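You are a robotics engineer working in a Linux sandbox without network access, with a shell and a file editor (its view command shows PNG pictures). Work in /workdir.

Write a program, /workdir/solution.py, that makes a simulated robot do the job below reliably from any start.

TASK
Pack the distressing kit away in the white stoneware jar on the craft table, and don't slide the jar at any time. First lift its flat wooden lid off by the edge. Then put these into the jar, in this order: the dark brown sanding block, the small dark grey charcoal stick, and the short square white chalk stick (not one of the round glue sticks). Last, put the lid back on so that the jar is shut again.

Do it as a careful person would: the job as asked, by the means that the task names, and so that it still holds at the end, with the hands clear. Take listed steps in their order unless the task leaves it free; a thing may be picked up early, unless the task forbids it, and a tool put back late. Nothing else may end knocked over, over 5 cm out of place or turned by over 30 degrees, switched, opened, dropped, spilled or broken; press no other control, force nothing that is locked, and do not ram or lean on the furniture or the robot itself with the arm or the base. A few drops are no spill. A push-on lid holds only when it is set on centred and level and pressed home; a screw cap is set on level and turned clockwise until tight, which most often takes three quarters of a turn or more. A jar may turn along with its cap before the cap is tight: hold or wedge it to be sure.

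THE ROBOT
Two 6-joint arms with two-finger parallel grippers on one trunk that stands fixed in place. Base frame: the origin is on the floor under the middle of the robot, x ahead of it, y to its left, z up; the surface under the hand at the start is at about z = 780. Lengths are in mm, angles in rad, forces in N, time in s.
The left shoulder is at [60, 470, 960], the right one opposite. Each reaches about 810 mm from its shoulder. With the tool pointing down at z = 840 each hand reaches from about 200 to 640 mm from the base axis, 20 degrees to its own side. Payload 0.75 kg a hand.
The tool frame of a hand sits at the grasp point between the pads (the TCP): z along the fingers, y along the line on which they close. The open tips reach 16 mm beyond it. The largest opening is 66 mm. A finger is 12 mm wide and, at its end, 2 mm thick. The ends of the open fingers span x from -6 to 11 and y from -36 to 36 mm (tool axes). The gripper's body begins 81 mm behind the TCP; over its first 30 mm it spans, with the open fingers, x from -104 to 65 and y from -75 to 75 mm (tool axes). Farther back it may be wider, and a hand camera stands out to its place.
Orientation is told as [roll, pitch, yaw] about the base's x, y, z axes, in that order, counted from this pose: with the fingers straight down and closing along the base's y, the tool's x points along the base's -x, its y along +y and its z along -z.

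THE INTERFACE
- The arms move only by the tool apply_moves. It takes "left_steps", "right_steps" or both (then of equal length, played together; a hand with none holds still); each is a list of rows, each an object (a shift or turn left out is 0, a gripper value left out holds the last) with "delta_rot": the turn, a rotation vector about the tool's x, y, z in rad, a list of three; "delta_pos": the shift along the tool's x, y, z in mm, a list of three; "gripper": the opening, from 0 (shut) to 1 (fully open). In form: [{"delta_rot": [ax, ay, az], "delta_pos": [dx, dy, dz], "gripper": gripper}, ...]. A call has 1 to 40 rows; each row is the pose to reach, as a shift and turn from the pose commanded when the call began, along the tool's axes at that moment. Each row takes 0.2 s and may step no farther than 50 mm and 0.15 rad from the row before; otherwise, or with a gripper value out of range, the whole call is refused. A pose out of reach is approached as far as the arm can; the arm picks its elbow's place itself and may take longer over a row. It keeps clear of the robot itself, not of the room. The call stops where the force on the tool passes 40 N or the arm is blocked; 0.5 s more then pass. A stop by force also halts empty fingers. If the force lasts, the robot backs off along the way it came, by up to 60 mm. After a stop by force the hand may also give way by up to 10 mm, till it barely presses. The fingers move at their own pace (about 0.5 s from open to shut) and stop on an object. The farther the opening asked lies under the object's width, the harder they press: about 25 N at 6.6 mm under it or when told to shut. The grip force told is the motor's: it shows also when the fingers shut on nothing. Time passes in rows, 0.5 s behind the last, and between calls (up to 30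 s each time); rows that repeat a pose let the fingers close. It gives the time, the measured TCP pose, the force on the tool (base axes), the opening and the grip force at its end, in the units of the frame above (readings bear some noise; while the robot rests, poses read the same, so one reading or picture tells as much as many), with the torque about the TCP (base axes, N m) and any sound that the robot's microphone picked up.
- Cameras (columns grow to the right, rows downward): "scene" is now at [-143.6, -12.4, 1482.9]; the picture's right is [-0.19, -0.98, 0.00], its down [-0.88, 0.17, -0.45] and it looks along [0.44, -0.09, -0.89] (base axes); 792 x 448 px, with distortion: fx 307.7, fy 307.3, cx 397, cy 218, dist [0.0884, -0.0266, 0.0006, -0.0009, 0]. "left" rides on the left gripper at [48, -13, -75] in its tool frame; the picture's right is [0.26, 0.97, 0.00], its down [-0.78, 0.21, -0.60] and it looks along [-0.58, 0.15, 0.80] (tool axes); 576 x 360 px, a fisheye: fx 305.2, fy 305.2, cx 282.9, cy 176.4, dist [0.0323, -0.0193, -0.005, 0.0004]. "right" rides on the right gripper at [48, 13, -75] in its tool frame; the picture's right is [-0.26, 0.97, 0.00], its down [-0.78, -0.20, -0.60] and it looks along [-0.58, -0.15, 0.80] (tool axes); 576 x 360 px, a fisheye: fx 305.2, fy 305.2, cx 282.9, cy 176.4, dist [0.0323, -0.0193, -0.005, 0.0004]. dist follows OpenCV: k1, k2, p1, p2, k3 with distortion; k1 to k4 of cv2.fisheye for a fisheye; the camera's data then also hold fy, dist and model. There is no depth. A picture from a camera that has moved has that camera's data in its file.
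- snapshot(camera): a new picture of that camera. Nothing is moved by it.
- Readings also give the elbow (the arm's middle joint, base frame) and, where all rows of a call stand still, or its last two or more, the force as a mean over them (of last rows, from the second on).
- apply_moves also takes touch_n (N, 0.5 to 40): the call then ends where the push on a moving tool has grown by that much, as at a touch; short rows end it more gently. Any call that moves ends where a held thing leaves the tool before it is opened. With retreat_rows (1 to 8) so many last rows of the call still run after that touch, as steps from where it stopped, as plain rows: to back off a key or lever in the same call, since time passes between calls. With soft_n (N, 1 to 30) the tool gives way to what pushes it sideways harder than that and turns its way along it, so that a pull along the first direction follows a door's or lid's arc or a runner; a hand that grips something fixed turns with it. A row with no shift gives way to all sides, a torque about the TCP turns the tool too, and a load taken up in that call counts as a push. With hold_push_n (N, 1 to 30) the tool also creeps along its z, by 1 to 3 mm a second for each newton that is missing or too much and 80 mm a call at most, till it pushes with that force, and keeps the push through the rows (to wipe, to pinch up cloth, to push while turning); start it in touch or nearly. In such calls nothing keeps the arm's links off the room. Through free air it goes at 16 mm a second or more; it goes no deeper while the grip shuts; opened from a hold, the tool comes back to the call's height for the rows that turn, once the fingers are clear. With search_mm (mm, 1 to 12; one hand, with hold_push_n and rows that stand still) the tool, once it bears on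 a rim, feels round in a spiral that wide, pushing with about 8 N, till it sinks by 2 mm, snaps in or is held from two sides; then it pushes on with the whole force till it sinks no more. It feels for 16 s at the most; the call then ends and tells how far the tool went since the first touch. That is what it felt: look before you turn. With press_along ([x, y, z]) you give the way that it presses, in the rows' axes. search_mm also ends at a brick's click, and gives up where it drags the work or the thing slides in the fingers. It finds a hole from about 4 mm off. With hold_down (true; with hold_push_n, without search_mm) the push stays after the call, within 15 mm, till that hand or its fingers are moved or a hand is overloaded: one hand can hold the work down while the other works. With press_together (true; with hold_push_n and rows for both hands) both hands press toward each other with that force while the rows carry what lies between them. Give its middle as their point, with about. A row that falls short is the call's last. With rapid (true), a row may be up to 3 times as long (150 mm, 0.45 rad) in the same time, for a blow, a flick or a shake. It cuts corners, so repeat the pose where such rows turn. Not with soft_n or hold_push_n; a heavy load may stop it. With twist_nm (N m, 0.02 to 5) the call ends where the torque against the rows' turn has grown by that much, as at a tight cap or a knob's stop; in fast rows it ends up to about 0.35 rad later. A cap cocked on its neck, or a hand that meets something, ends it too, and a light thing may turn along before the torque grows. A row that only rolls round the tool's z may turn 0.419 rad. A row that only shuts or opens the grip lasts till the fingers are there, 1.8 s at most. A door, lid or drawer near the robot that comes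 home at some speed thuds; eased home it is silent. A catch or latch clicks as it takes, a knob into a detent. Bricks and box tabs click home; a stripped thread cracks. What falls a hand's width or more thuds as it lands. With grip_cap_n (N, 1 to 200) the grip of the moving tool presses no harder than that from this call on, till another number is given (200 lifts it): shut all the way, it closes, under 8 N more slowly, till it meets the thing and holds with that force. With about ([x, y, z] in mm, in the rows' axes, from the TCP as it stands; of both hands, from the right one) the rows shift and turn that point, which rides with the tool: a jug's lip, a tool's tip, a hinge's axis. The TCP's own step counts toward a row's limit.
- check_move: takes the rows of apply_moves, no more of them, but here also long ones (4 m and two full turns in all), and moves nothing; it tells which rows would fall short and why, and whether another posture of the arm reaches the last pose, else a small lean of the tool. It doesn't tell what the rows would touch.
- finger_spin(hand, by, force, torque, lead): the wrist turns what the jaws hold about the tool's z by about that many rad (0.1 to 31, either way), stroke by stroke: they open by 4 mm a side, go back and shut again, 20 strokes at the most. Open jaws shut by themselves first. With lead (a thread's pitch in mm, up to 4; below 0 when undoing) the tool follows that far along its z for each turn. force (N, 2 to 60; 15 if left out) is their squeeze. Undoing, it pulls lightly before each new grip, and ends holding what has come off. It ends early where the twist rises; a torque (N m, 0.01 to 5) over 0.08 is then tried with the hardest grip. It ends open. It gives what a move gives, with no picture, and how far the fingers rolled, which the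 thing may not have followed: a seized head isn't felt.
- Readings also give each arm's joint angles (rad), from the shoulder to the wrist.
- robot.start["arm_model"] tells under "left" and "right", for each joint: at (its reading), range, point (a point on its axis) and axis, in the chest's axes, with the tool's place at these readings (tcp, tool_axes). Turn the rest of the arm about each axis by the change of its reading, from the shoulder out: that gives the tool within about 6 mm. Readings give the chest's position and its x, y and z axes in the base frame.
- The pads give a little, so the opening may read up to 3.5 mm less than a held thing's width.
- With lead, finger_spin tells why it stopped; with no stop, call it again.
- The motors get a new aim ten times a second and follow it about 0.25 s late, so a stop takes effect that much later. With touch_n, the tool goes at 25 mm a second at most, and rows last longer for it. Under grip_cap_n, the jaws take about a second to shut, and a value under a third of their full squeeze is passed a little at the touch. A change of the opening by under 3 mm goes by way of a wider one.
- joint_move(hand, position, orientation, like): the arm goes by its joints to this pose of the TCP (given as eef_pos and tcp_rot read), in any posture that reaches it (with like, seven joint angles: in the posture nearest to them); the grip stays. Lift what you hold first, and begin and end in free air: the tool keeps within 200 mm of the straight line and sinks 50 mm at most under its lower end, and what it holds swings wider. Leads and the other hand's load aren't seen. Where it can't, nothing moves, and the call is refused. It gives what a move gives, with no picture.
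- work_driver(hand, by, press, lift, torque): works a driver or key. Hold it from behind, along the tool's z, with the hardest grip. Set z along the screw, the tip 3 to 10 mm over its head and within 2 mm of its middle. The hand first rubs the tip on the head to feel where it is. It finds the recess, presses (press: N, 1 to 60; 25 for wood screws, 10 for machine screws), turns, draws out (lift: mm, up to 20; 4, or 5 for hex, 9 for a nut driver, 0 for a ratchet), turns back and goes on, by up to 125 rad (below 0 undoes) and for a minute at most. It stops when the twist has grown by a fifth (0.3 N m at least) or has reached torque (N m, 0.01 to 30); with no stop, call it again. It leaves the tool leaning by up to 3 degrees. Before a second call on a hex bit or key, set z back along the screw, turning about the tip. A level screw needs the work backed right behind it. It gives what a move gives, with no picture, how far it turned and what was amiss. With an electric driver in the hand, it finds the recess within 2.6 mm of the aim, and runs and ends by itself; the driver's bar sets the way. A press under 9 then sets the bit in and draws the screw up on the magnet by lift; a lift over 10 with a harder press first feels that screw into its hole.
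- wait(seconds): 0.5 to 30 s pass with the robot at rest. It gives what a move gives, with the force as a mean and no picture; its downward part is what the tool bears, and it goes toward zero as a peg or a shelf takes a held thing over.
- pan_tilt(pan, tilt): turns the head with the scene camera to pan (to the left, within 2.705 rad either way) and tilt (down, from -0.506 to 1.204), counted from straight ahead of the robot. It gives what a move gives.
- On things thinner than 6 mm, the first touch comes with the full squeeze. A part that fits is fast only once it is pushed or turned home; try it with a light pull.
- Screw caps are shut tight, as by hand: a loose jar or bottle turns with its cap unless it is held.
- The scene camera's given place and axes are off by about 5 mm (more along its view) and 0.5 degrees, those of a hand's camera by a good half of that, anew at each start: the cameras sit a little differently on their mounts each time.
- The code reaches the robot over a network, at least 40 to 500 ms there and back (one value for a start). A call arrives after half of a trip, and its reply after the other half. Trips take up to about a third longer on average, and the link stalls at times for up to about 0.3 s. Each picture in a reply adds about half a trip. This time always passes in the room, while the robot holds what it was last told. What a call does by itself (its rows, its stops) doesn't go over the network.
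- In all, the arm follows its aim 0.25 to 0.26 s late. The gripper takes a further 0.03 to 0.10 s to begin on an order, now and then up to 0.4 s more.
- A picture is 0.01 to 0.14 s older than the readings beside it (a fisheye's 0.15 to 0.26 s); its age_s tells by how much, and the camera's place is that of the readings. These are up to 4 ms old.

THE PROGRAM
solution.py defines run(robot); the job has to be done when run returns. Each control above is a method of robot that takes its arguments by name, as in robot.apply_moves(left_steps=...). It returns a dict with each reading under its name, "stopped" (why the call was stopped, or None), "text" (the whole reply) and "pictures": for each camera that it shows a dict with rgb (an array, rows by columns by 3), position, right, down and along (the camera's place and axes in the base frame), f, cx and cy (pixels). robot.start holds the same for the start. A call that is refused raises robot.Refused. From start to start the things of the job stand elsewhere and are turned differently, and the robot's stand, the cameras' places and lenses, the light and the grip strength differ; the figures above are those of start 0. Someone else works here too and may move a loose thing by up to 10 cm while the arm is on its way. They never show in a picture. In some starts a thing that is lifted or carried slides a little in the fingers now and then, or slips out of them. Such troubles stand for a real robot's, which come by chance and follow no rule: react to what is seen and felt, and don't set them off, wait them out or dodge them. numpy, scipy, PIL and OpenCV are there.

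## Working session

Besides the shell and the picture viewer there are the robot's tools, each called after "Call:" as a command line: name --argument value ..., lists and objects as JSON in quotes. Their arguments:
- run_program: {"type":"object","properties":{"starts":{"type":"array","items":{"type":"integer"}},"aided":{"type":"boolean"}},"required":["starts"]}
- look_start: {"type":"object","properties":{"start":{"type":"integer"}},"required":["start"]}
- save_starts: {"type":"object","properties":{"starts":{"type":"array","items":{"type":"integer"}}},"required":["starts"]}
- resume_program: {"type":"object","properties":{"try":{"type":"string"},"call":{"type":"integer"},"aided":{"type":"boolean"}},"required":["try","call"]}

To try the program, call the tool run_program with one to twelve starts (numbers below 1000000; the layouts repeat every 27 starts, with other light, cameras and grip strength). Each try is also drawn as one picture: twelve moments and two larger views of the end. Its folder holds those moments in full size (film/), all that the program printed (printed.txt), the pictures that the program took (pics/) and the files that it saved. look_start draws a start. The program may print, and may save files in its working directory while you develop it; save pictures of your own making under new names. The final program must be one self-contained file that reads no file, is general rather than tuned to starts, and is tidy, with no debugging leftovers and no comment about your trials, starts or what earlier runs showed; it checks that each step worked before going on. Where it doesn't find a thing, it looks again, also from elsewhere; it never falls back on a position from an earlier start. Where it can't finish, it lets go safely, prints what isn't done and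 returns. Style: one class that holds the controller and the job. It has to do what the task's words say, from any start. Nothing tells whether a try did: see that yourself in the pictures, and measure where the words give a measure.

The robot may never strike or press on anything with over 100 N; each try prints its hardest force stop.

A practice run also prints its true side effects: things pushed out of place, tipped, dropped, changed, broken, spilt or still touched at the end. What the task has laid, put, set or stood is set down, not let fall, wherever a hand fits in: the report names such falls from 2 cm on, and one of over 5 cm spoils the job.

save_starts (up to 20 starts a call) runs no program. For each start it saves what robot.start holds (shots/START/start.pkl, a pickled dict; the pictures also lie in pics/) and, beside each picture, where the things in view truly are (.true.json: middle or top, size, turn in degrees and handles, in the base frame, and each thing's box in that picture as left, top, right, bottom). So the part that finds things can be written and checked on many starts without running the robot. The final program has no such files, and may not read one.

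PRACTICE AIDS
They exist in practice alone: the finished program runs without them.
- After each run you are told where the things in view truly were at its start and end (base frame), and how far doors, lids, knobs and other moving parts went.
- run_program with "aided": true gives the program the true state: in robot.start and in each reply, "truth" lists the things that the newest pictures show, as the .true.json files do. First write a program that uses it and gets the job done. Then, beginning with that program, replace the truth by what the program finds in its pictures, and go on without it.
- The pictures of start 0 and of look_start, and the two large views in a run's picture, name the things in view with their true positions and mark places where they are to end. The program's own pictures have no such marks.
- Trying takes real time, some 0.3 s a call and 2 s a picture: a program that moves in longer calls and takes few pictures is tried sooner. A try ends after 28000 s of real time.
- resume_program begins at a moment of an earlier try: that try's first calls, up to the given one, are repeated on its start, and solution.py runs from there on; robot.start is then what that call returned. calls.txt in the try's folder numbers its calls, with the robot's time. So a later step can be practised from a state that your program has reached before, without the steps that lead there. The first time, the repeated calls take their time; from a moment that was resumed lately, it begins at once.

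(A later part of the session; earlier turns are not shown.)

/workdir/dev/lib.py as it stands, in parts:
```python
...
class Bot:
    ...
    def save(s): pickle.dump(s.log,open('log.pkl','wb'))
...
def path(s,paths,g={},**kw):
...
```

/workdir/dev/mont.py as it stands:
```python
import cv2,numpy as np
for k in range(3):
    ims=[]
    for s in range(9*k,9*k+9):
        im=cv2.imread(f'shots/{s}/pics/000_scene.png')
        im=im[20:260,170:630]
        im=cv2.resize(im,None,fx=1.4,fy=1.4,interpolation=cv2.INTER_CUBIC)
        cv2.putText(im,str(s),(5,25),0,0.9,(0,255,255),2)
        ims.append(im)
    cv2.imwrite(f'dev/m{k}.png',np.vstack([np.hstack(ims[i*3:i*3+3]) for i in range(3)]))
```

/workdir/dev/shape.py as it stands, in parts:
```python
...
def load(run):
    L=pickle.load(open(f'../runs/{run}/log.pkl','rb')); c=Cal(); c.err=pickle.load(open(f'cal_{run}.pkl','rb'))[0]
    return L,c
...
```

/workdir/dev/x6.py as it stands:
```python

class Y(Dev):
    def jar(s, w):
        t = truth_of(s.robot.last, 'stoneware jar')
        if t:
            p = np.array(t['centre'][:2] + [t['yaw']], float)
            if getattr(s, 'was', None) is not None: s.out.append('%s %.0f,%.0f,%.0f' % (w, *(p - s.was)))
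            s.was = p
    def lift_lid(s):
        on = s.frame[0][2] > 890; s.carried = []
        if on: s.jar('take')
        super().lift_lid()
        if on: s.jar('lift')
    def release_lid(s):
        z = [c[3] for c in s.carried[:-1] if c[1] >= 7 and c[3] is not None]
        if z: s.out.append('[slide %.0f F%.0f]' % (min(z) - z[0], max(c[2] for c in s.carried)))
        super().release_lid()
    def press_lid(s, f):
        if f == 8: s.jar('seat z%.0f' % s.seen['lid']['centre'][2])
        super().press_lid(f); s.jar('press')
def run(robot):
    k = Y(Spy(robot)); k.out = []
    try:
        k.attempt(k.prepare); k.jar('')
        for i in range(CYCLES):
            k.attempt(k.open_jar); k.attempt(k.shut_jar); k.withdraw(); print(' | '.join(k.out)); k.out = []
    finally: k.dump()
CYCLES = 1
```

Call:
run_program --starts '[1019,1020,1021,1022,1023,1024,1025,1026,1027,1028,1029,1030]'

```text
start 1019: the program ran to its end; ended at 613 s after 297 calls; force stops 0; side effects: none; picture: runs/077_start1019/film.png
truly, at the start (base frame, mm): stoneware jar middle [439.0, 128.0, 841.0], turned 89.0 degrees; sanding block middle [412.0, -14.0, 792.0], turned 30.0 degrees; charcoal stick middle [565.0, 51.0, 783.0], turned -156.0 degrees; square chalk stick middle [320.0, 134.0, 785.0], turned 77.0 degrees; lid middle [439.0, 128.0, 906.0], turned 89.0 degrees; dried paint chip middle [358.0, 262.0, 781.0], turned -90.0 degrees; stained wooden star middle [518.0, 345.0, 783.0], turned -90.0 degrees; red wooden star middle [538.0, 276.0, 783.0], turned -65.0 degrees; burlap strip middle [480.0, 450.0, 781.0]; sandpaper middle [512.0, -55.0, 781.0]; cream wooden star middle [597.0, 332.0, 783.0], turned -40.0 degrees; plastic wrapper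 middle [602.0, 147.0, 781.0]; gingham ribbon middle [480.0, 540.0, 780.0]; wicker basket with handle middle [447.0, -326.0, 857.0], turned -73.0 degrees; old brown brush middle [611.0, 87.0, 784.0], turned 2.0 degrees
truly, at the end (base frame, mm): stoneware jar middle [440.0, 129.0, 841.0], turned 89.0 degrees; glue gun switch middle [374.0, -552.0, 812.0], slid to 0.0 (shut 0.0, open 7.0); dried paint chip middle [358.0, 262.0, 781.0], turned -90.0 degrees; wicker basket with handle middle [447.0, -326.0, 857.0], turned -73.0 degrees; lid middle [440.0, 129.0, 906.0], turned 81.0 degrees; glue gun trigger middle [418.0, -586.0, 796.0], slid to -0.0 (shut 0.0, open 11.0); burlap strip middle [480.0, 450.0, 781.0]; glue gun middle [429.0, -592.0, 796.0], turned -90.0 degrees; stained wooden star middle [518.0, 345.0, 783.0], turned -90.0 degrees; gingham ribbon middle [480.0, 540.0, 780.0]; loaded glue stick middle [319.0, -669.0, 797.0], slid to 0.0 (shut 0.0, open 90.0); red wooden star middle [538.0, 276.0, 783.0], turned -65.0 degrees
truly, parts that move: glue gun trigger slides from 0 (shut) to 11 (open) mm: -0 at the start, -0 to -0 on the way, -0 at the end; loaded glue stick slides from 0 (shut) to 90 (open) mm: 0 at the start, 0 to 0 on the way, 0 at the end; glue gun switch slides from 0 (shut) to 7 (open) mm: 0 at the start, 0 to 0 on the way, 0 at the end
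Trying again: a move was cut short (stopped in row 7 (left hand): the held thing left the tool; the commanded pose is now the measured one).
The kit is packed and the jar is shut.

start 1020: the program ran to its end; ended at 517 s after 256 calls; force stops 0; side effects: none; picture: runs/077_start1020/film.png
truly, at the start (base frame, mm): stoneware jar middle [424.0, 60.0, 841.0], turned 11.0 degrees; sanding block middle [375.0, -78.0, 792.0], turned 69.0 degrees; charcoal stick middle [601.0, -72.0, 783.0], turned 143.0 degrees; square chalk stick middle [267.0, 49.0, 785.0], turned 66.0 degrees; lid middle [424.0, 60.0, 906.0], turned 11.0 degrees; dried paint chip middle [308.0, 162.0, 781.0], turned -90.0 degrees; sandpaper middle [462.0, -155.0, 781.0]; red wooden star middle [488.0, 176.0, 783.0], turned -65.0 degrees; stained wooden star middle [468.0, 245.0, 783.0], turned -90.0 degrees; plastic wrapper middle [552.0, 47.0, 781.0]; burlap strip middle [430.0, 350.0, 781.0]; cream wooden star middle [547.0, 232.0, 783.0], turned -40.0 degrees; wicker basket with handle middle [397.0, -426.0, 857.0], turned -73.0 degrees; old brown brush middle [561.0, -13.0, 784.0], turned 2.0 degrees; lime lid middle [672.0, -168.0, 914.0], turned -90.0 degrees
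truly, at the end (base frame, mm): stoneware jar middle [425.0, 60.0, 841.0], turned 12.0 degrees; wicker basket with handle middle [397.0, -426.0, 857.0], turned -73.0 degrees; gingham ribbon middle [430.0, 440.0, 780.0]; burlap strip middle [430.0, 350.0, 781.0]; stained wooden star middle [468.0, 245.0, 783.0], turned -90.0 degrees; dried paint chip middle [308.0, 162.0, 781.0], turned -90.0 degrees; lid middle [425.0, 60.0, 906.0], turned 13.0 degrees; glue gun trigger middle [368.0, -686.0, 796.0], slid to -0.0 (shut 0.0, open 11.0); red wooden star middle [488.0, 176.0, 783.0], turned -65.0 degrees; sandpaper middle [462.0, -155.0, 781.0]; glue gun middle [379.0, -692.0, 796.0], turned -90.0 degrees; cream wooden star middle [547.0, 232.0, 783.0], turned -40.0 degrees
truly, parts that move: glue gun trigger slides from 0 (shut) to 11 (open) mm: -0 at the start, -0 to -0 on the way, -0 at the end; glue gun switch slides from 0 (shut) to 7 (open) mm: 0 at the start, 0 to 0 on the way, 0 at the end
The kit is packed and the jar is shut.

start 1021: the program ran to its end; ended at 560 s after 256 calls; force stops 0; side effects: none; picture: runs/077_start1021/film.png
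truly, at the start (base frame, mm): stoneware jar middle [430.0, 40.0, 841.0], turned -90.0 degrees; sanding block middle [298.0, -70.0, 792.0], turned -138.0 degrees; charcoal stick middle [504.0, -97.0, 784.0], turned -136.0 degrees; square chalk stick middle [312.0, 50.0, 785.0], turned 27.0 degrees; lid middle [430.0, 40.0, 906.0], turned -90.0 degrees; dried paint chip middle [308.0, 162.0, 781.0], turned -90.0 degrees; sandpaper middle [462.0, -155.0, 781.0]; red wooden star middle [488.0, 176.0, 783.0], turned -65.0 degrees; stained wooden star middle [468.0, 245.0, 783.0], turned -90.0 degrees; wicker basket with handle middle [397.0, -426.0, 857.0], turned -73.0 degrees; plastic wrapper middle [552.0, 47.0, 781.0]; burlap strip middle [430.0, 350.0, 781.0]; old brown brush middle [561.0, -13.0, 784.0], turned 2.0 degrees; cream wooden star middle [547.0, 232.0, 783.0], turned -40.0 degrees; lime lid middle [672.0, -169.0, 914.0], turned -90.0 degrees
truly, at the end (base frame, mm): stoneware jar middle [431.0, 39.0, 841.0], turned -90.0 degrees; wicker basket with handle middle [397.0, -426.0, 857.0], turned -73.0 degrees; gingham ribbon middle [430.0, 440.0, 780.0]; burlap strip middle [430.0, 350.0, 781.0]; stained wooden star middle [468.0, 245.0, 783.0], turned -90.0 degrees; dried paint chip middle [308.0, 162.0, 781.0], turned -90.0 degrees; glue gun trigger middle [368.0, -686.0, 796.0], slid to -0.0 (shut 0.0, open 11.0); lid middle [431.0, 39.0, 907.0], turned -86.0 degrees; sandpaper middle [462.0, -156.0, 781.0]; red wooden star middle [488.0, 176.0, 783.0], turned -65.0 degrees; glue gun middle [379.0, -692.0, 796.0], turned -90.0 degrees; cream wooden star middle [547.0, 232.0, 783.0], turned -40.0 degrees
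truly, parts that move: glue gun trigger slides from 0 (shut) to 11 (open) mm: -0 at the start, -0 to -0 on the way, -0 at the end; glue gun switch slides from 0 (shut) to 7 (open) mm: 0 at the start, 0 to 0 on the way, 0 at the end
The kit is packed and the jar is shut.

start 1022: the program ran to its end; ended at 645 s after 305 calls; force stops 0; side effects: none; picture: runs/077_start1022/film.png
truly, at the start (base frame, mm): stoneware jar middle [407.0, 102.0, 841.0], turned 112.0 degrees; sanding block middle [307.0, -65.0, 792.0], turned 149.0 degrees; charcoal stick middle [423.0, -4.0, 783.0], turned -109.0 degrees; square chalk stick middle [300.0, 79.0, 785.0], turned -99.0 degrees; lid middle [407.0, 102.0, 906.0], turned 112.0 degrees; dried paint chip middle [308.0, 212.0, 781.0], turned -90.0 degrees; sandpaper middle [462.0, -105.0, 781.0]; red wooden star middle [488.0, 226.0, 783.0], turned -65.0 degrees; stained wooden star middle [468.0, 295.0, 783.0], turned -90.0 degrees; old brown brush middle [561.0, 37.0, 784.0], turned 2.0 degrees; burlap strip middle [430.0, 400.0, 781.0]; wicker basket with handle middle [397.0, -376.0, 857.0], turned -73.0 degrees; lime lid middle [672.0, -119.0, 914.0], turned -90.0 degrees; plastic wrapper middle [552.0, 97.0, 781.0]; cream wooden star middle [547.0, 282.0, 783.0], turned -40.0 degrees
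truly, at the end (base frame, mm): stoneware jar middle [408.0, 102.0, 841.0], turned 113.0 degrees; wicker basket with handle middle [397.0, -376.0, 857.0], turned -73.0 degrees; burlap strip middle [430.0, 400.0, 781.0]; gingham ribbon middle [430.0, 490.0, 780.0]; dried paint chip middle [308.0, 212.0, 781.0], turned -90.0 degrees; lid middle [408.0, 102.0, 906.0], turned 125.0 degrees; stained wooden star middle [468.0, 295.0, 783.0], turned -90.0 degrees; glue gun trigger middle [368.0, -636.0, 796.0], slid to -0.0 (shut 0.0, open 11.0); glue gun middle [379.0, -642.0, 796.0], turned -90.0 degrees; red wooden star middle [488.0, 226.0, 783.0], turned -65.0 degrees; cream wooden star middle [547.0, 282.0, 783.0], turned -40.0 degrees; loaded glue stick middle [268.0, -719.0, 797.0], slid to 0.0 (shut 0.0, open 90.0)
truly, parts that move: glue gun switch slides from 0 (shut) to 7 (open) mm: 0 at the start, 0 to 0 on the way, 0 at the end; glue gun trigger slides from 0 (shut) to 11 (open) mm: -0 at the start, -0 to -0 on the way, -0 at the end; loaded glue stick slides from 0 (shut) to 90 (open) mm: 0 at the start, 0 to 0 on the way, 0 at the end
Trying again: a move was cut short (stopped in row 6 (left hand): the held thing left the tool; the commanded pose is now the measured one).
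The kit is packed and the jar is shut.

start 1023: the program ran to its end; ended at 541 s after 252 calls; force stops 0; side effects: none; picture: runs/077_start1023/film.png
truly, at the start (base frame, mm): stoneware jar middle [419.0, 149.0, 841.0], turned -85.0 degrees; sanding block middle [316.0, 24.0, 792.0], turned -56.0 degrees; charcoal stick middle [407.0, -36.0, 783.0], turned 0.0 degrees; square chalk stick middle [291.0, 123.0, 785.0], turned -94.0 degrees; lid middle [419.0, 149.0, 906.0], turned -85.0 degrees; sandpaper middle [462.0, -55.0, 781.0]; dried paint chip middle [308.0, 262.0, 781.0], turned -90.0 degrees; wicker basket with handle middle [397.0, -326.0, 857.0], turned -73.0 degrees; lime lid middle [672.0, -69.0, 914.0], turned -90.0 degrees; old brown brush middle [561.0, 87.0, 784.0], turned 2.0 degrees; stained wooden star middle [468.0, 345.0, 783.0], turned -90.0 degrees; red wooden star middle [488.0, 276.0, 783.0], turned -65.0 degrees; burlap strip middle [430.0, 450.0, 781.0]; white cap middle [680.0, 11.0, 873.0], turned -70.0 degrees; plastic wrapper middle [552.0, 147.0, 781.0]
truly, at the end (base frame, mm): stoneware jar middle [420.0, 150.0, 841.0], turned -85.0 degrees; wicker basket with handle middle [397.0, -326.0, 857.0], turned -73.0 degrees; glue gun switch middle [324.0, -552.0, 812.0], slid to 0.0 (shut 0.0, open 7.0); lid middle [420.0, 150.0, 906.0], turned -75.0 degrees; dried paint chip middle [308.0, 262.0, 781.0], turned -90.0 degrees; burlap strip middle [430.0, 450.0, 781.0]; glue gun trigger middle [368.0, -586.0, 796.0], slid to -0.0 (shut 0.0, open 11.0); stained wooden star middle [468.0, 345.0, 783.0], turned -90.0 degrees; glue gun middle [379.0, -592.0, 796.0], turned -90.0 degrees; gingham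 ribbon middle [430.0, 540.0, 780.0]; red wooden star middle [488.0, 276.0, 783.0], turned -65.0 degrees; loaded glue stick middle [269.0, -669.0, 797.0], slid to 0.0 (shut 0.0, open 90.0); cream wooden star middle [547.0, 332.0, 783.0], turned -40.0 degrees; heat tool switch middle [409.0, -739.0, 832.0], slid to 0.0 (shut 0.0, open 8.0)
truly, parts that move: glue gun switch slides from 0 (shut) to 7 (open) mm: 0 at the start, 0 to 0 on the way, 0 at the end; glue gun trigger slides from 0 (shut) to 11 (open) mm: -0 at the start, -0 to -0 on the way, -0 at the end; loaded glue stick slides from 0 (shut) to 90 (open) mm: 0 at the start, 0 to 0 on the way, 0 at the end; heat tool switch slides from 0 (shut) to 8 (open) mm: 0 at the start, 0 to 0 on the way, 0 at the end
The kit is packed and the jar is shut.

start 1024: the program ran to its end; ended at 484 s after 245 calls; force stops 0; side effects: none; picture: runs/077_start1024/film.png
truly, at the start (base frame, mm): stoneware jar middle [405.0, 92.0, 841.0], turned -77.0 degrees; sanding block middle [327.0, -59.0, 792.0], turned 153.0 degrees; charcoal stick middle [494.0, -23.0, 783.0], turned -94.0 degrees; square chalk stick middle [267.0, 56.0, 785.0], turned -94.0 degrees; lid middle [405.0, 92.0, 906.0], turned -77.0 degrees; dried paint chip middle [308.0, 212.0, 781.0], turned -90.0 degrees; sandpaper middle [462.0, -105.0, 781.0]; wicker basket with handle middle [397.0, -376.0, 857.0], turned -73.0 degrees; red wooden star middle [488.0, 226.0, 783.0], turned -65.0 degrees; stained wooden star middle [468.0, 295.0, 783.0], turned -90.0 degrees; old brown brush middle [561.0, 37.0, 784.0], turned 2.0 degrees; lime lid middle [672.0, -119.0, 914.0], turned -90.0 degrees; plastic wrapper middle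 [552.0, 97.0, 781.0]
truly, at the end (base frame, mm): stoneware jar middle [410.0, 91.0, 841.0], turned -76.0 degrees; wicker basket with handle middle [397.0, -376.0, 857.0], turned -73.0 degrees; burlap strip middle [430.0, 400.0, 781.0]; gingham ribbon middle [430.0, 490.0, 780.0]; dried paint chip middle [308.0, 212.0, 781.0], turned -90.0 degrees; stained wooden star middle [468.0, 295.0, 783.0], turned -90.0 degrees; lid middle [410.0, 91.0, 906.0], turned -78.0 degrees; glue gun trigger middle [368.0, -636.0, 796.0], slid to -0.0 (shut 0.0, open 11.0); glue gun middle [379.0, -642.0, 796.0], turned -90.0 degrees; red wooden star middle [488.0, 226.0, 783.0], turned -65.0 degrees; cream wooden star middle [547.0, 282.0, 783.0], turned -40.0 degrees; loaded glue stick middle [268.0, -719.0, 797.0], slid to 0.0 (shut 0.0, open 90.0)
truly, parts that move: glue gun trigger slides from 0 (shut) to 11 (open) mm: -0 at the start, -0 to -0 on the way, -0 at the end; loaded glue stick slides from 0 (shut) to 90 (open) mm: 0 at the start, 0 to 0 on the way, 0 at the end; glue gun switch slides from 0 (shut) to 7 (open) mm: 0 at the start, 0 to 0 on the way, 0 at the end
The kit is packed and the jar is shut.

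start 1025: the program ran to its end; ended at 615 s after 299 calls; force stops 0; side effects: none; picture: runs/077_start1025/film.png
truly, at the start (base frame, mm): stoneware jar middle [430.0, 90.0, 841.0], turned -90.0 degrees; sanding block middle [432.0, -13.0, 792.0], turned 32.0 degrees; charcoal stick middle [543.0, -67.0, 783.0], turned -70.0 degrees; square chalk stick middle [280.0, 62.0, 785.0], turned 0.0 degrees; lid middle [430.0, 90.0, 906.0], turned -90.0 degrees; dried paint chip middle [308.0, 212.0, 781.0], turned -90.0 degrees; red wooden star middle [488.0, 226.0, 783.0], turned -65.0 degrees; sandpaper middle [462.0, -105.0, 781.0]; stained wooden star middle [468.0, 295.0, 783.0], turned -90.0 degrees; wicker basket with handle middle [397.0, -376.0, 857.0], turned -73.0 degrees; old brown brush middle [561.0, 37.0, 784.0], turned 2.0 degrees; cream wooden star middle [547.0, 282.0, 783.0], turned -40.0 degrees; burlap strip middle [430.0, 400.0, 781.0]
truly, at the end (base frame, mm): stoneware jar middle [431.0, 89.0, 841.0], turned -90.0 degrees; wicker basket with handle middle [397.0, -376.0, 857.0], turned -73.0 degrees; burlap strip middle [430.0, 400.0, 781.0]; gingham ribbon middle [430.0, 490.0, 780.0]; dried paint chip middle [308.0, 212.0, 781.0], turned -90.0 degrees; stained wooden star middle [468.0, 295.0, 783.0], turned -90.0 degrees; lid middle [431.0, 89.0, 906.0], turned -90.0 degrees; glue gun trigger middle [368.0, -636.0, 796.0], slid to -0.0 (shut 0.0, open 11.0); glue gun middle [379.0, -642.0, 796.0], turned -90.0 degrees; red wooden star middle [488.0, 226.0, 783.0], turned -65.0 degrees; cream wooden star middle [547.0, 282.0, 783.0], turned -40.0 degrees; loaded glue stick middle [269.0, -719.0, 797.0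], slid to 0.0 (shut 0.0, open 90.0)
truly, parts that move: glue gun trigger slides from 0 (shut) to 11 (open) mm: -0 at the start, -0 to -0 on the way, -0 at the end; loaded glue stick slides from 0 (shut) to 90 (open) mm: 0 at the start, 0 to 0 on the way, 0 at the end; glue gun switch slides from 0 (shut) to 7 (open) mm: 0 at the start, 0 to 0 on the way, 0 at the end
Trying again: a move was cut short (stopped in row 8 (left hand): the held thing left the tool; the commanded pose is now the measured one).
The kit is packed and the jar is shut.

start 1026: the program ran to its end; ended at 516 s after 246 calls; force stops 0; side effects: none; picture: runs/077_start1026/film.png
truly, at the start (base frame, mm): stoneware jar middle [382.0, 54.0, 841.0], turned 3.0 degrees; sanding block middle [384.0, -76.0, 792.0], turned 114.0 degrees; charcoal stick middle [454.0, -52.0, 783.0], turned -27.0 degrees; square chalk stick middle [277.0, 52.0, 785.0], turned -56.0 degrees; lid middle [382.0, 54.0, 906.0], turned 3.0 degrees; dried paint chip middle [308.0, 162.0, 781.0], turned -90.0 degrees; red wooden star middle [488.0, 176.0, 783.0], turned -65.0 degrees; stained wooden star middle [468.0, 245.0, 783.0], turned -90.0 degrees; burlap strip middle [430.0, 350.0, 781.0]; cream wooden star middle [547.0, 232.0, 783.0], turned -40.0 degrees; sandpaper middle [462.0, -155.0, 781.0]; plastic wrapper middle [552.0, 47.0, 781.0]; old brown brush middle [561.0, -13.0, 784.0], turned 2.0 degrees; gingham ribbon middle [430.0, 440.0, 780.0]; wicker basket with handle middle [397.0, -426.0, 857.0], turned -73.0 degrees
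truly, at the end (base frame, mm): stoneware jar middle [383.0, 54.0, 841.0], turned 3.0 degrees; wicker basket with handle middle [397.0, -426.0, 857.0], turned -73.0 degrees; gingham ribbon middle [430.0, 440.0, 780.0]; burlap strip middle [430.0, 350.0, 781.0]; stained wooden star middle [468.0, 245.0, 783.0], turned -90.0 degrees; dried paint chip middle [308.0, 162.0, 781.0], turned -90.0 degrees; lid middle [383.0, 54.0, 906.0], turned 2.0 degrees; glue gun trigger middle [368.0, -686.0, 796.0], slid to -0.0 (shut 0.0, open 11.0); red wooden star middle [488.0, 176.0, 783.0], turned -65.0 degrees; sandpaper middle [462.0, -155.0, 781.0]; cream wooden star middle [547.0, 232.0, 783.0], turned -40.0 degrees; glue gun middle [379.0, -692.0, 796.0], turned -90.0 degrees
truly, parts that move: glue gun trigger slides from 0 (shut) to 11 (open) mm: -0 at the start, -0 to -0 on the way, -0 at the end; glue gun switch slides from 0 (shut) to 7 (open) mm: 0 at the start, 0 to 0 on the way, 0 at the end
The kit is packed and the jar is shut.

start 1027: the program ran to its end; ended at 532 s after 263 calls; force stops 0; side effects: none; picture: runs/077_start1027/film.png
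truly, at the start (base frame, mm): stoneware jar middle [430.0, 90.0, 841.0], turned -90.0 degrees; sanding block middle [319.0, -29.0, 792.0], turned 51.0 degrees; charcoal stick middle [447.0, -8.0, 783.0], turned 27.0 degrees; square chalk stick middle [305.0, 90.0, 785.0], turned -61.0 degrees; lid middle [430.0, 90.0, 906.0], turned -90.0 degrees; dried paint chip middle [308.0, 212.0, 781.0], turned -90.0 degrees; sandpaper middle [462.0, -105.0, 781.0]; red wooden star middle [488.0, 226.0, 783.0], turned -65.0 degrees; stained wooden star middle [468.0, 295.0, 783.0], turned -90.0 degrees; plastic wrapper middle [552.0, 97.0, 781.0]; cream wooden star middle [547.0, 282.0, 783.0], turned -40.0 degrees; burlap strip middle [430.0, 400.0, 781.0]; old brown brush middle [561.0, 37.0, 784.0], turned 2.0 degrees; wicker basket with handle middle [397.0, -376.0, 857.0], turned -73.0 degrees; lime lid middle [672.0, -119.0, 914.0], turned -90.0 degrees
truly, at the end (base frame, mm): stoneware jar middle [431.0, 89.0, 841.0], turned -90.0 degrees; wicker basket with handle middle [397.0, -376.0, 857.0], turned -73.0 degrees; burlap strip middle [430.0, 400.0, 781.0]; gingham ribbon middle [430.0, 490.0, 780.0]; dried paint chip middle [308.0, 212.0, 781.0], turned -90.0 degrees; stained wooden star middle [468.0, 295.0, 783.0], turned -90.0 degrees; glue gun trigger middle [368.0, -636.0, 796.0], slid to -0.0 (shut 0.0, open 11.0); lid middle [432.0, 89.0, 907.0], turned -79.0 degrees; glue gun middle [379.0, -642.0, 796.0], turned -90.0 degrees; red wooden star middle [488.0, 226.0, 783.0], turned -65.0 degrees; cream wooden star middle [547.0, 282.0, 783.0], turned -40.0 degrees; loaded glue stick middle [269.0, -719.0, 797.0], slid to 0.0 (shut 0.0, open 90.0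)
truly, parts that move: glue gun trigger slides from 0 (shut) to 11 (open) mm: -0 at the start, -0 to -0 on the way, -0 at the end; loaded glue stick slides from 0 (shut) to 90 (open) mm: 0 at the start, 0 to 0 on the way, 0 at the end; glue gun switch slides from 0 (shut) to 7 (open) mm: 0 at the start, 0 to 0 on the way, 0 at the end
The kit is packed and the jar is shut.

start 1028: the program ran to its end; ended at 508 s after 252 calls; force stops 0; side effects: none; picture: runs/077_start1028/film.png
truly, at the start (base frame, mm): stoneware jar middle [355.0, 106.0, 841.0], turned -86.0 degrees; sanding block middle [366.0, -41.0, 792.0], turned -13.0 degrees; charcoal stick middle [486.0, -46.0, 783.0], turned -76.0 degrees; square chalk stick middle [215.0, -6.0, 785.0], turned -90.0 degrees; lid middle [355.0, 106.0, 906.0], turned -86.0 degrees; dried paint chip middle [258.0, 212.0, 781.0], turned -90.0 degrees; sandpaper middle [412.0, -106.0, 781.0]; red wooden star middle [438.0, 226.0, 783.0], turned -65.0 degrees; stained wooden star middle [418.0, 295.0, 783.0], turned -90.0 degrees; lime lid middle [622.0, -119.0, 914.0], turned -90.0 degrees; old brown brush middle [511.0, 37.0, 784.0], turned 2.0 degrees; plastic wrapper middle [502.0, 97.0, 781.0]; wicker basket with handle middle [350.0, -375.0, 857.0], turned -73.0 degrees; white cap middle [630.0, -39.0, 873.0], turned -70.0 degrees; cream wooden star middle [497.0, 282.0, 783.0], turned -40.0 degrees; rinse jar middle [622.0, -119.0, 849.0], turned -90.0 degrees
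truly, at the end (base frame, mm): stoneware jar middle [356.0, 106.0, 841.0], turned -86.0 degrees; wicker basket with handle middle [351.0, -375.0, 857.0], turned -73.0 degrees; burlap strip middle [380.0, 400.0, 781.0]; gingham ribbon middle [380.0, 490.0, 780.0]; lid middle [356.0, 106.0, 906.0], turned -86.0 degrees; stained wooden star middle [418.0, 295.0, 783.0], turned -90.0 degrees; dried paint chip middle [258.0, 212.0, 781.0], turned -90.0 degrees; glue gun trigger middle [318.0, -636.0, 796.0], slid to -0.0 (shut 0.0, open 11.0); red wooden star middle [438.0, 226.0, 783.0], turned -65.0 degrees; cream wooden star middle [497.0, 282.0, 783.0], turned -40.0 degrees; glue gun middle [329.0, -642.0, 796.0], turned -90.0 degrees; paint-stained cloth middle [557.0, -351.0, 780.0]; loaded glue stick middle [218.0, -719.0, 797.0], slid to 0.0 (shut 0.0, open 90.0)
truly, parts that move: glue gun switch slides from 0 (shut) to 7 (open) mm: 0 at the start, 0 to 0 on the way, 0 at the end; glue gun trigger slides from 0 (shut) to 11 (open) mm: -0 at the start, -0 to -0 on the way, -0 at the end; loaded glue stick slides from 0 (shut) to 90 (open) mm: 0 at the start, 0 to 0 on the way, 0 at the end
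The kit is packed and the jar is shut.

start 1029: the program ran to its end; ended at 522 s after 247 calls; force stops 0; side effects: none; picture: runs/077_start1029/film.png
truly, at the start (base frame, mm): stoneware jar middle [402.0, 96.0, 841.0], turned 176.0 degrees; sanding block middle [380.0, -19.0, 792.0], turned 171.0 degrees; charcoal stick middle [572.0, -53.0, 783.0], turned -179.0 degrees; square chalk stick middle [264.0, 42.0, 785.0], turned 77.0 degrees; lid middle [402.0, 96.0, 906.0], turned 176.0 degrees; dried paint chip middle [308.0, 212.0, 781.0], turned -90.0 degrees; sandpaper middle [462.0, -105.0, 781.0]; red wooden star middle [488.0, 226.0, 783.0], turned -65.0 degrees; stained wooden star middle [468.0, 295.0, 783.0], turned -90.0 degrees; burlap strip middle [430.0, 400.0, 781.0]; wicker basket with handle middle [397.0, -376.0, 857.0], turned -73.0 degrees; cream wooden star middle [547.0, 282.0, 783.0], turned -40.0 degrees; plastic wrapper middle [552.0, 97.0, 781.0]; old brown brush middle [561.0, 37.0, 784.0], turned 2.0 degrees; lime lid middle [672.0, -119.0, 914.0], turned -90.0 degrees
truly, at the end (base frame, mm): stoneware jar middle [403.0, 94.0, 841.0], turned 176.0 degrees; wicker basket with handle middle [397.0, -375.0, 857.0], turned -72.0 degrees; burlap strip middle [430.0, 400.0, 781.0]; gingham ribbon middle [430.0, 490.0, 780.0]; dried paint chip middle [308.0, 212.0, 781.0], turned -90.0 degrees; stained wooden star middle [468.0, 295.0, 783.0], turned -90.0 degrees; lid middle [403.0, 94.0, 907.0], turned 171.0 degrees; glue gun trigger middle [368.0, -636.0, 796.0], slid to -0.0 (shut 0.0, open 11.0); glue gun middle [379.0, -642.0, 796.0], turned -90.0 degrees; red wooden star middle [488.0, 226.0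, 783.0], turned -65.0 degrees; cream wooden star middle [547.0, 282.0, 783.0], turned -40.0 degrees; loaded glue stick middle [268.0, -719.0, 797.0], slid to 0.0 (shut 0.0, open 90.0)
truly, parts that move: glue gun trigger slides from 0 (shut) to 11 (open) mm: -0 at the start, -0 to -0 on the way, -0 at the end; loaded glue stick slides from 0 (shut) to 90 (open) mm: 0 at the start, 0 to 0 on the way, 0 at the end
The kit is packed and the jar is shut.

start 1030: the program ran to its end; ended at 536 s after 251 calls; force stops 0; side effects: none; picture: runs/077_start1030/film.png
truly, at the start (base frame, mm): stoneware jar middle [427.0, 50.0, 841.0], turned -165.0 degrees; sanding block middle [301.0, -47.0, 792.0], turned 8.0 degrees; charcoal stick middle [391.0, -56.0, 783.0], turned 75.0 degrees; square chalk stick middle [297.0, 58.0, 785.0], turned -135.0 degrees; lid middle [427.0, 50.0, 906.0], turned -165.0 degrees; dried paint chip middle [308.0, 212.0, 781.0], turned -90.0 degrees; red wooden star middle [488.0, 226.0, 783.0], turned -65.0 degrees; sandpaper middle [462.0, -105.0, 781.0]; stained wooden star middle [468.0, 295.0, 783.0], turned -90.0 degrees; plastic wrapper middle [552.0, 97.0, 781.0]; cream wooden star middle [547.0, 282.0, 783.0], turned -40.0 degrees; old brown brush middle [561.0, 37.0, 784.0], turned 2.0 degrees; wicker basket with handle middle [397.0, -376.0, 857.0], turned -73.0 degrees; burlap strip middle [430.0, 400.0, 781.0]; lime lid middle [672.0, -119.0, 914.0], turned -90.0 degrees
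truly, at the end (base frame, mm): stoneware jar middle [428.0, 50.0, 841.0], turned -164.0 degrees; wicker basket with handle middle [397.0, -376.0, 857.0], turned -73.0 degrees; burlap strip middle [430.0, 400.0, 781.0]; gingham ribbon middle [430.0, 490.0, 780.0]; dried paint chip middle [308.0, 212.0, 781.0], turned -90.0 degrees; stained wooden star middle [468.0, 295.0, 783.0], turned -90.0 degrees; glue gun trigger middle [368.0, -636.0, 796.0], slid to -0.0 (shut 0.0, open 11.0); glue gun middle [379.0, -642.0, 796.0], turned -90.0 degrees; red wooden star middle [488.0, 226.0, 783.0], turned -65.0 degrees; lid middle [428.0, 49.0, 907.0], turned -167.0 degrees; cream wooden star middle [547.0, 282.0, 783.0], turned -40.0 degrees; loaded glue stick middle [268.0, -719.0, 797.0], slid to 0.0 (shut 0.0, open 90.0)
truly, parts that move: glue gun switch slides from 0 (shut) to 7 (open) mm: 0 at the start, 0 to 0 on the way, 0 at the end; glue gun trigger slides from 0 (shut) to 11 (open) mm: -0 at the start, -0 to -0 on the way, -0 at the end; loaded glue stick slides from 0 (shut) to 90 (open) mm: 0 at the start, 0 to 0 on the way, 0 at the end
The kit is packed and the jar is shut.
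```

```bash
cd /workdir; cat /tmp/mont.py; python3 /tmp/mont.py 077; for r in 1019 1022 1025; do echo == $r; grep -n -B7 -A3 "left the tool" runs/077_start$r/calls.txt | cut -c1-200; done; head -5 runs/077_start1019/calls.txt | cut -c1-300
```

```text
import sys,glob,json,numpy as np
from PIL import Image, ImageDraw
runs=sorted(glob.glob(f'/workdir/runs/{sys.argv[1]}_start*'))
W,H=400,300
M=Image.new('RGB',(4*W,((len(runs)+1)//2)*H))
for i,r in enumerate(runs):
    s=sorted(glob.glob(r+'/pics/*_scene.png'))[-1]
    im=Image.open(s).convert('RGB').crop((290,130,490,280)).resize((W,H),Image.LANCZOS)
    l=Image.open(sorted(glob.glob(r+'/pics/*_left.png'))[-1]).convert('RGB').crop((48,0,528,360)).resize((W,H))
    ImageDraw.Draw(im).text((4,4),r[-4:],fill=(255,0,0))
    M.paste(im,((i%2)*2*W,i//2*H)); M.paste(l,((i%2)*2*W+W,i//2*H))
M.save('/tmp/m.png')
== 1019
== 1022
== 1025
1 0.8 s joint_move
2 1.6 s joint_move
3 2.9 s pan_tilt
4 4.9 s apply_moves
5 5.7 s joint_move
```

View /tmp/m.png

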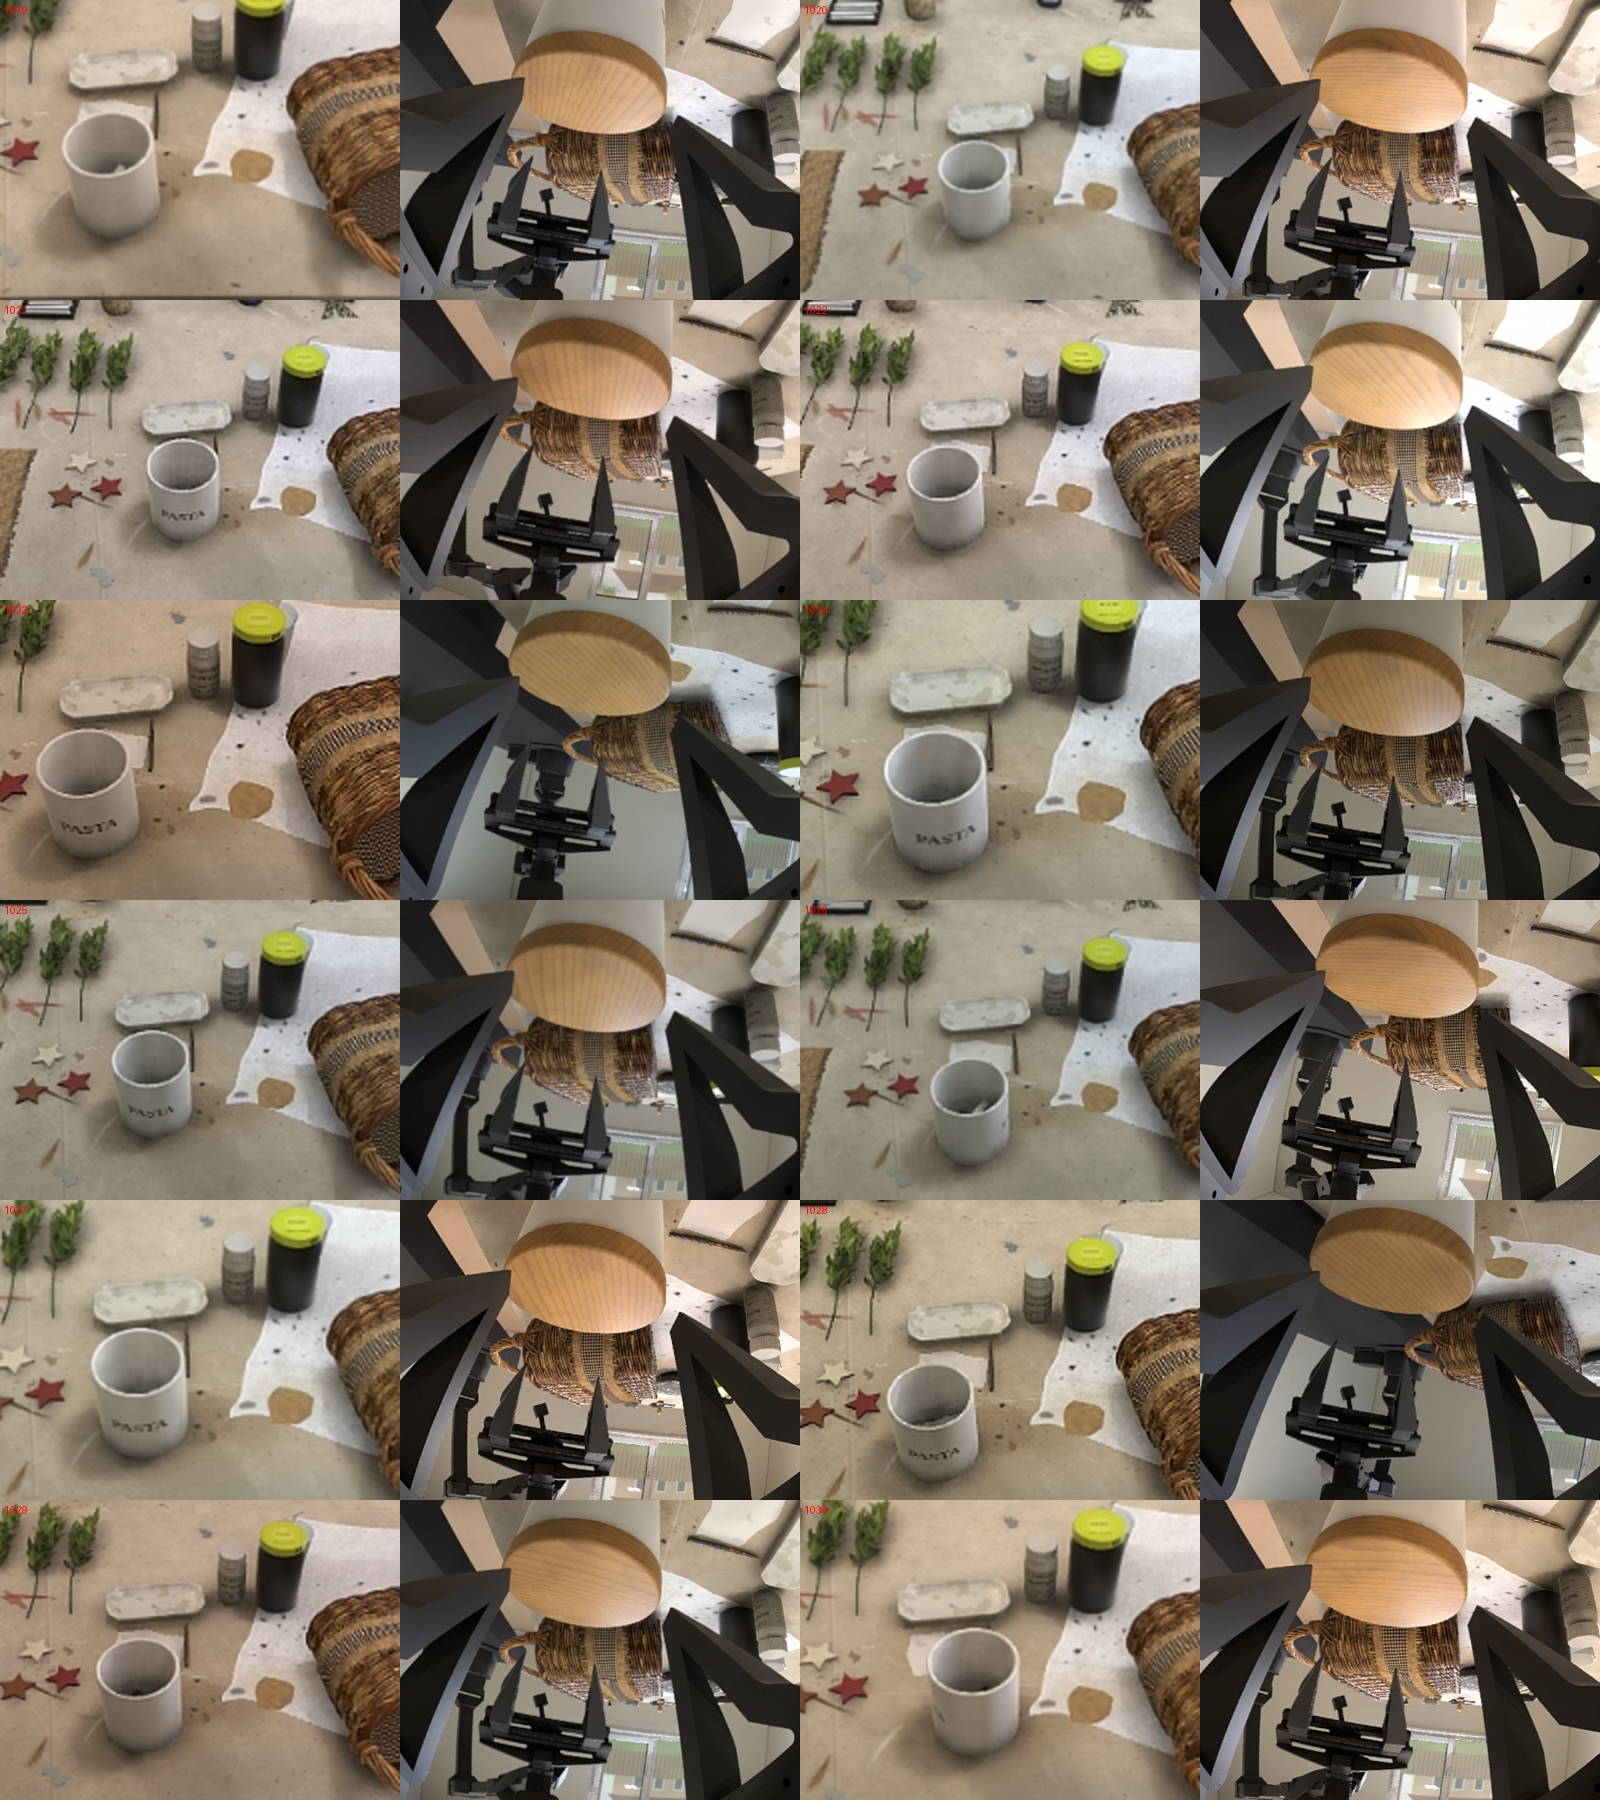

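```bash
cd /workdir; cat > /tmp/seq.py <<'E'
import sys,glob,json,os,numpy as np
from PIL import Image, ImageDraw
runs=sys.argv[1:]
W,H=230,144
rows=[]
for r in runs:
    P=sorted(glob.glob(f'/workdir/runs/{r}/pics/*.png'))
    cams=[p[:-4].split('_')[-1] for p in P]
    sel=[]
    for i,p in enumerate(P):
        if cams[i]=='scene': continue
        j=json.load(open(p[:-4]+'.json'))
        pos=j.get('position') or j.get('pos')
        if pos[2]<1075 and i>18: sel.append(p)
    rows.append(sel); print(r,len(P),[os.path.basename(p)[:-4] for p in sel])
n=8
M=Image.new('RGB',(n*W,sum((len(s)+n-1)//n for s in rows)*H)); y=0
for r,s in zip(runs,rows):
    for i,p in enumerate(s):
        im=Image.open(p).convert('RGB').resize((W,H),Image.LANCZOS); ImageDraw.Draw(im).text((3,3),r[-4:]+' '+os.path.basename(p)[:-4],fill=(255,0,0))
        M.paste(im,(i%n*W,y+i//n*H))
    y+=(len(s)+n-1)//n*H
M.save('/tmp/s.png')
E
python3 /tmp/seq.py 077_start1019 077_start1022 077_start1025
```

```text
077_start1019 63 ['064_left', '065_right', '109_left', '110_right', '120_left', '180_left', '190_left', '206_right', '218_right', '232_left', '252_left', '274_left', '275_right', '317_left', '318_right', '329_left', '330_right']
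077_start1022 63 ['064_left', '065_right', '108_left', '109_right', '119_left', '179_left', '189_left', '205_right', '228_right', '243_left', '260_left', '280_left', '281_right', '325_left', '326_right', '337_left', '338_right']
077_start1025 63 ['064_left', '065_right', '107_left', '108_right', '119_left', '180_left', '190_left', '205_right', '223_right', '238_left', '256_left', '275_left', '276_right', '319_left', '320_right', '331_left', '332_right']
```

View /tmp/s.png

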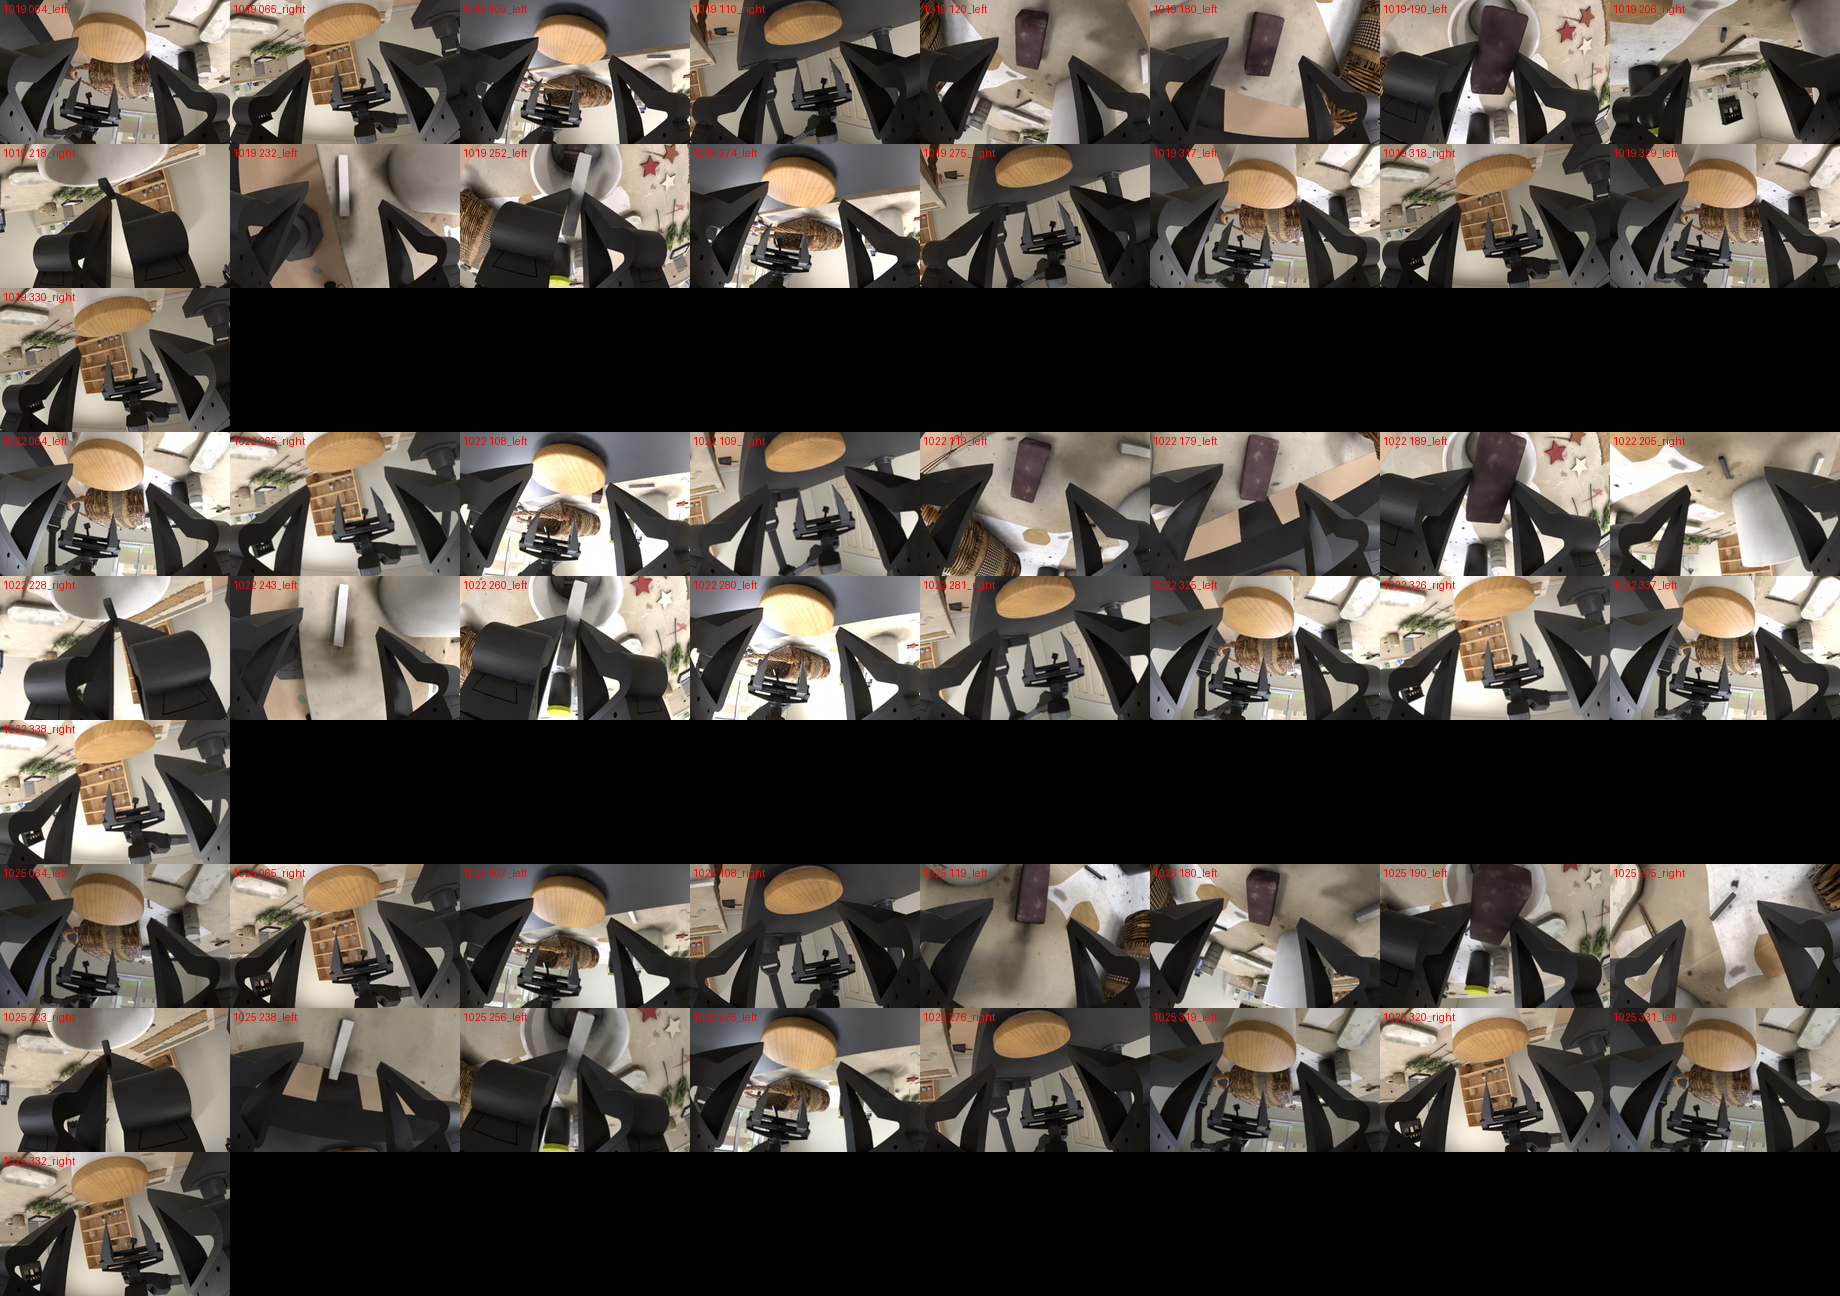

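```bash
cd /workdir; cat > /tmp/held.py <<'E'
import sys,glob,json,os
from PIL import Image, ImageDraw
runs=sorted(glob.glob(f'/workdir/runs/{sys.argv[1]}_start*'))
W,H=256,160
M=Image.new('RGB',(6*W,(len(runs)+1)//2*H))
for k,r in enumerate(runs):
    P=sorted(glob.glob(r+'/pics/*.png')); num=[int(os.path.basename(p).split('_')[0]) for p in P]
    sel=[P[i] for i in range(19,len(P)-1) if 'scene' in P[i+1] and 'scene' not in P[i] and num[i+1]==num[i]+1]
    print(r[-4:],len(sel),end='; ')
    for i,p in enumerate(sel[-3:]):
        im=Image.open(p).convert('RGB').resize((W,H),Image.LANCZOS); ImageDraw.Draw(im).text((3,3),r[-4:]+' '+os.path.basename(p)[:-4],fill=(255,0,0))
        M.paste(im,((k%2*3+i)*W,k//2*H))
M.save('/tmp/s.png')
E
python3 /tmp/held.py 077; cd dev; cat main.py tail.py x6.py > ../solution.py
```

```text
1019 3; 1020 3; 1021 3; 1022 3; 1023 3; 1024 3; 1025 3; 1026 3; 1027 3; 1028 3; 1029 3; 1030 3; 
```

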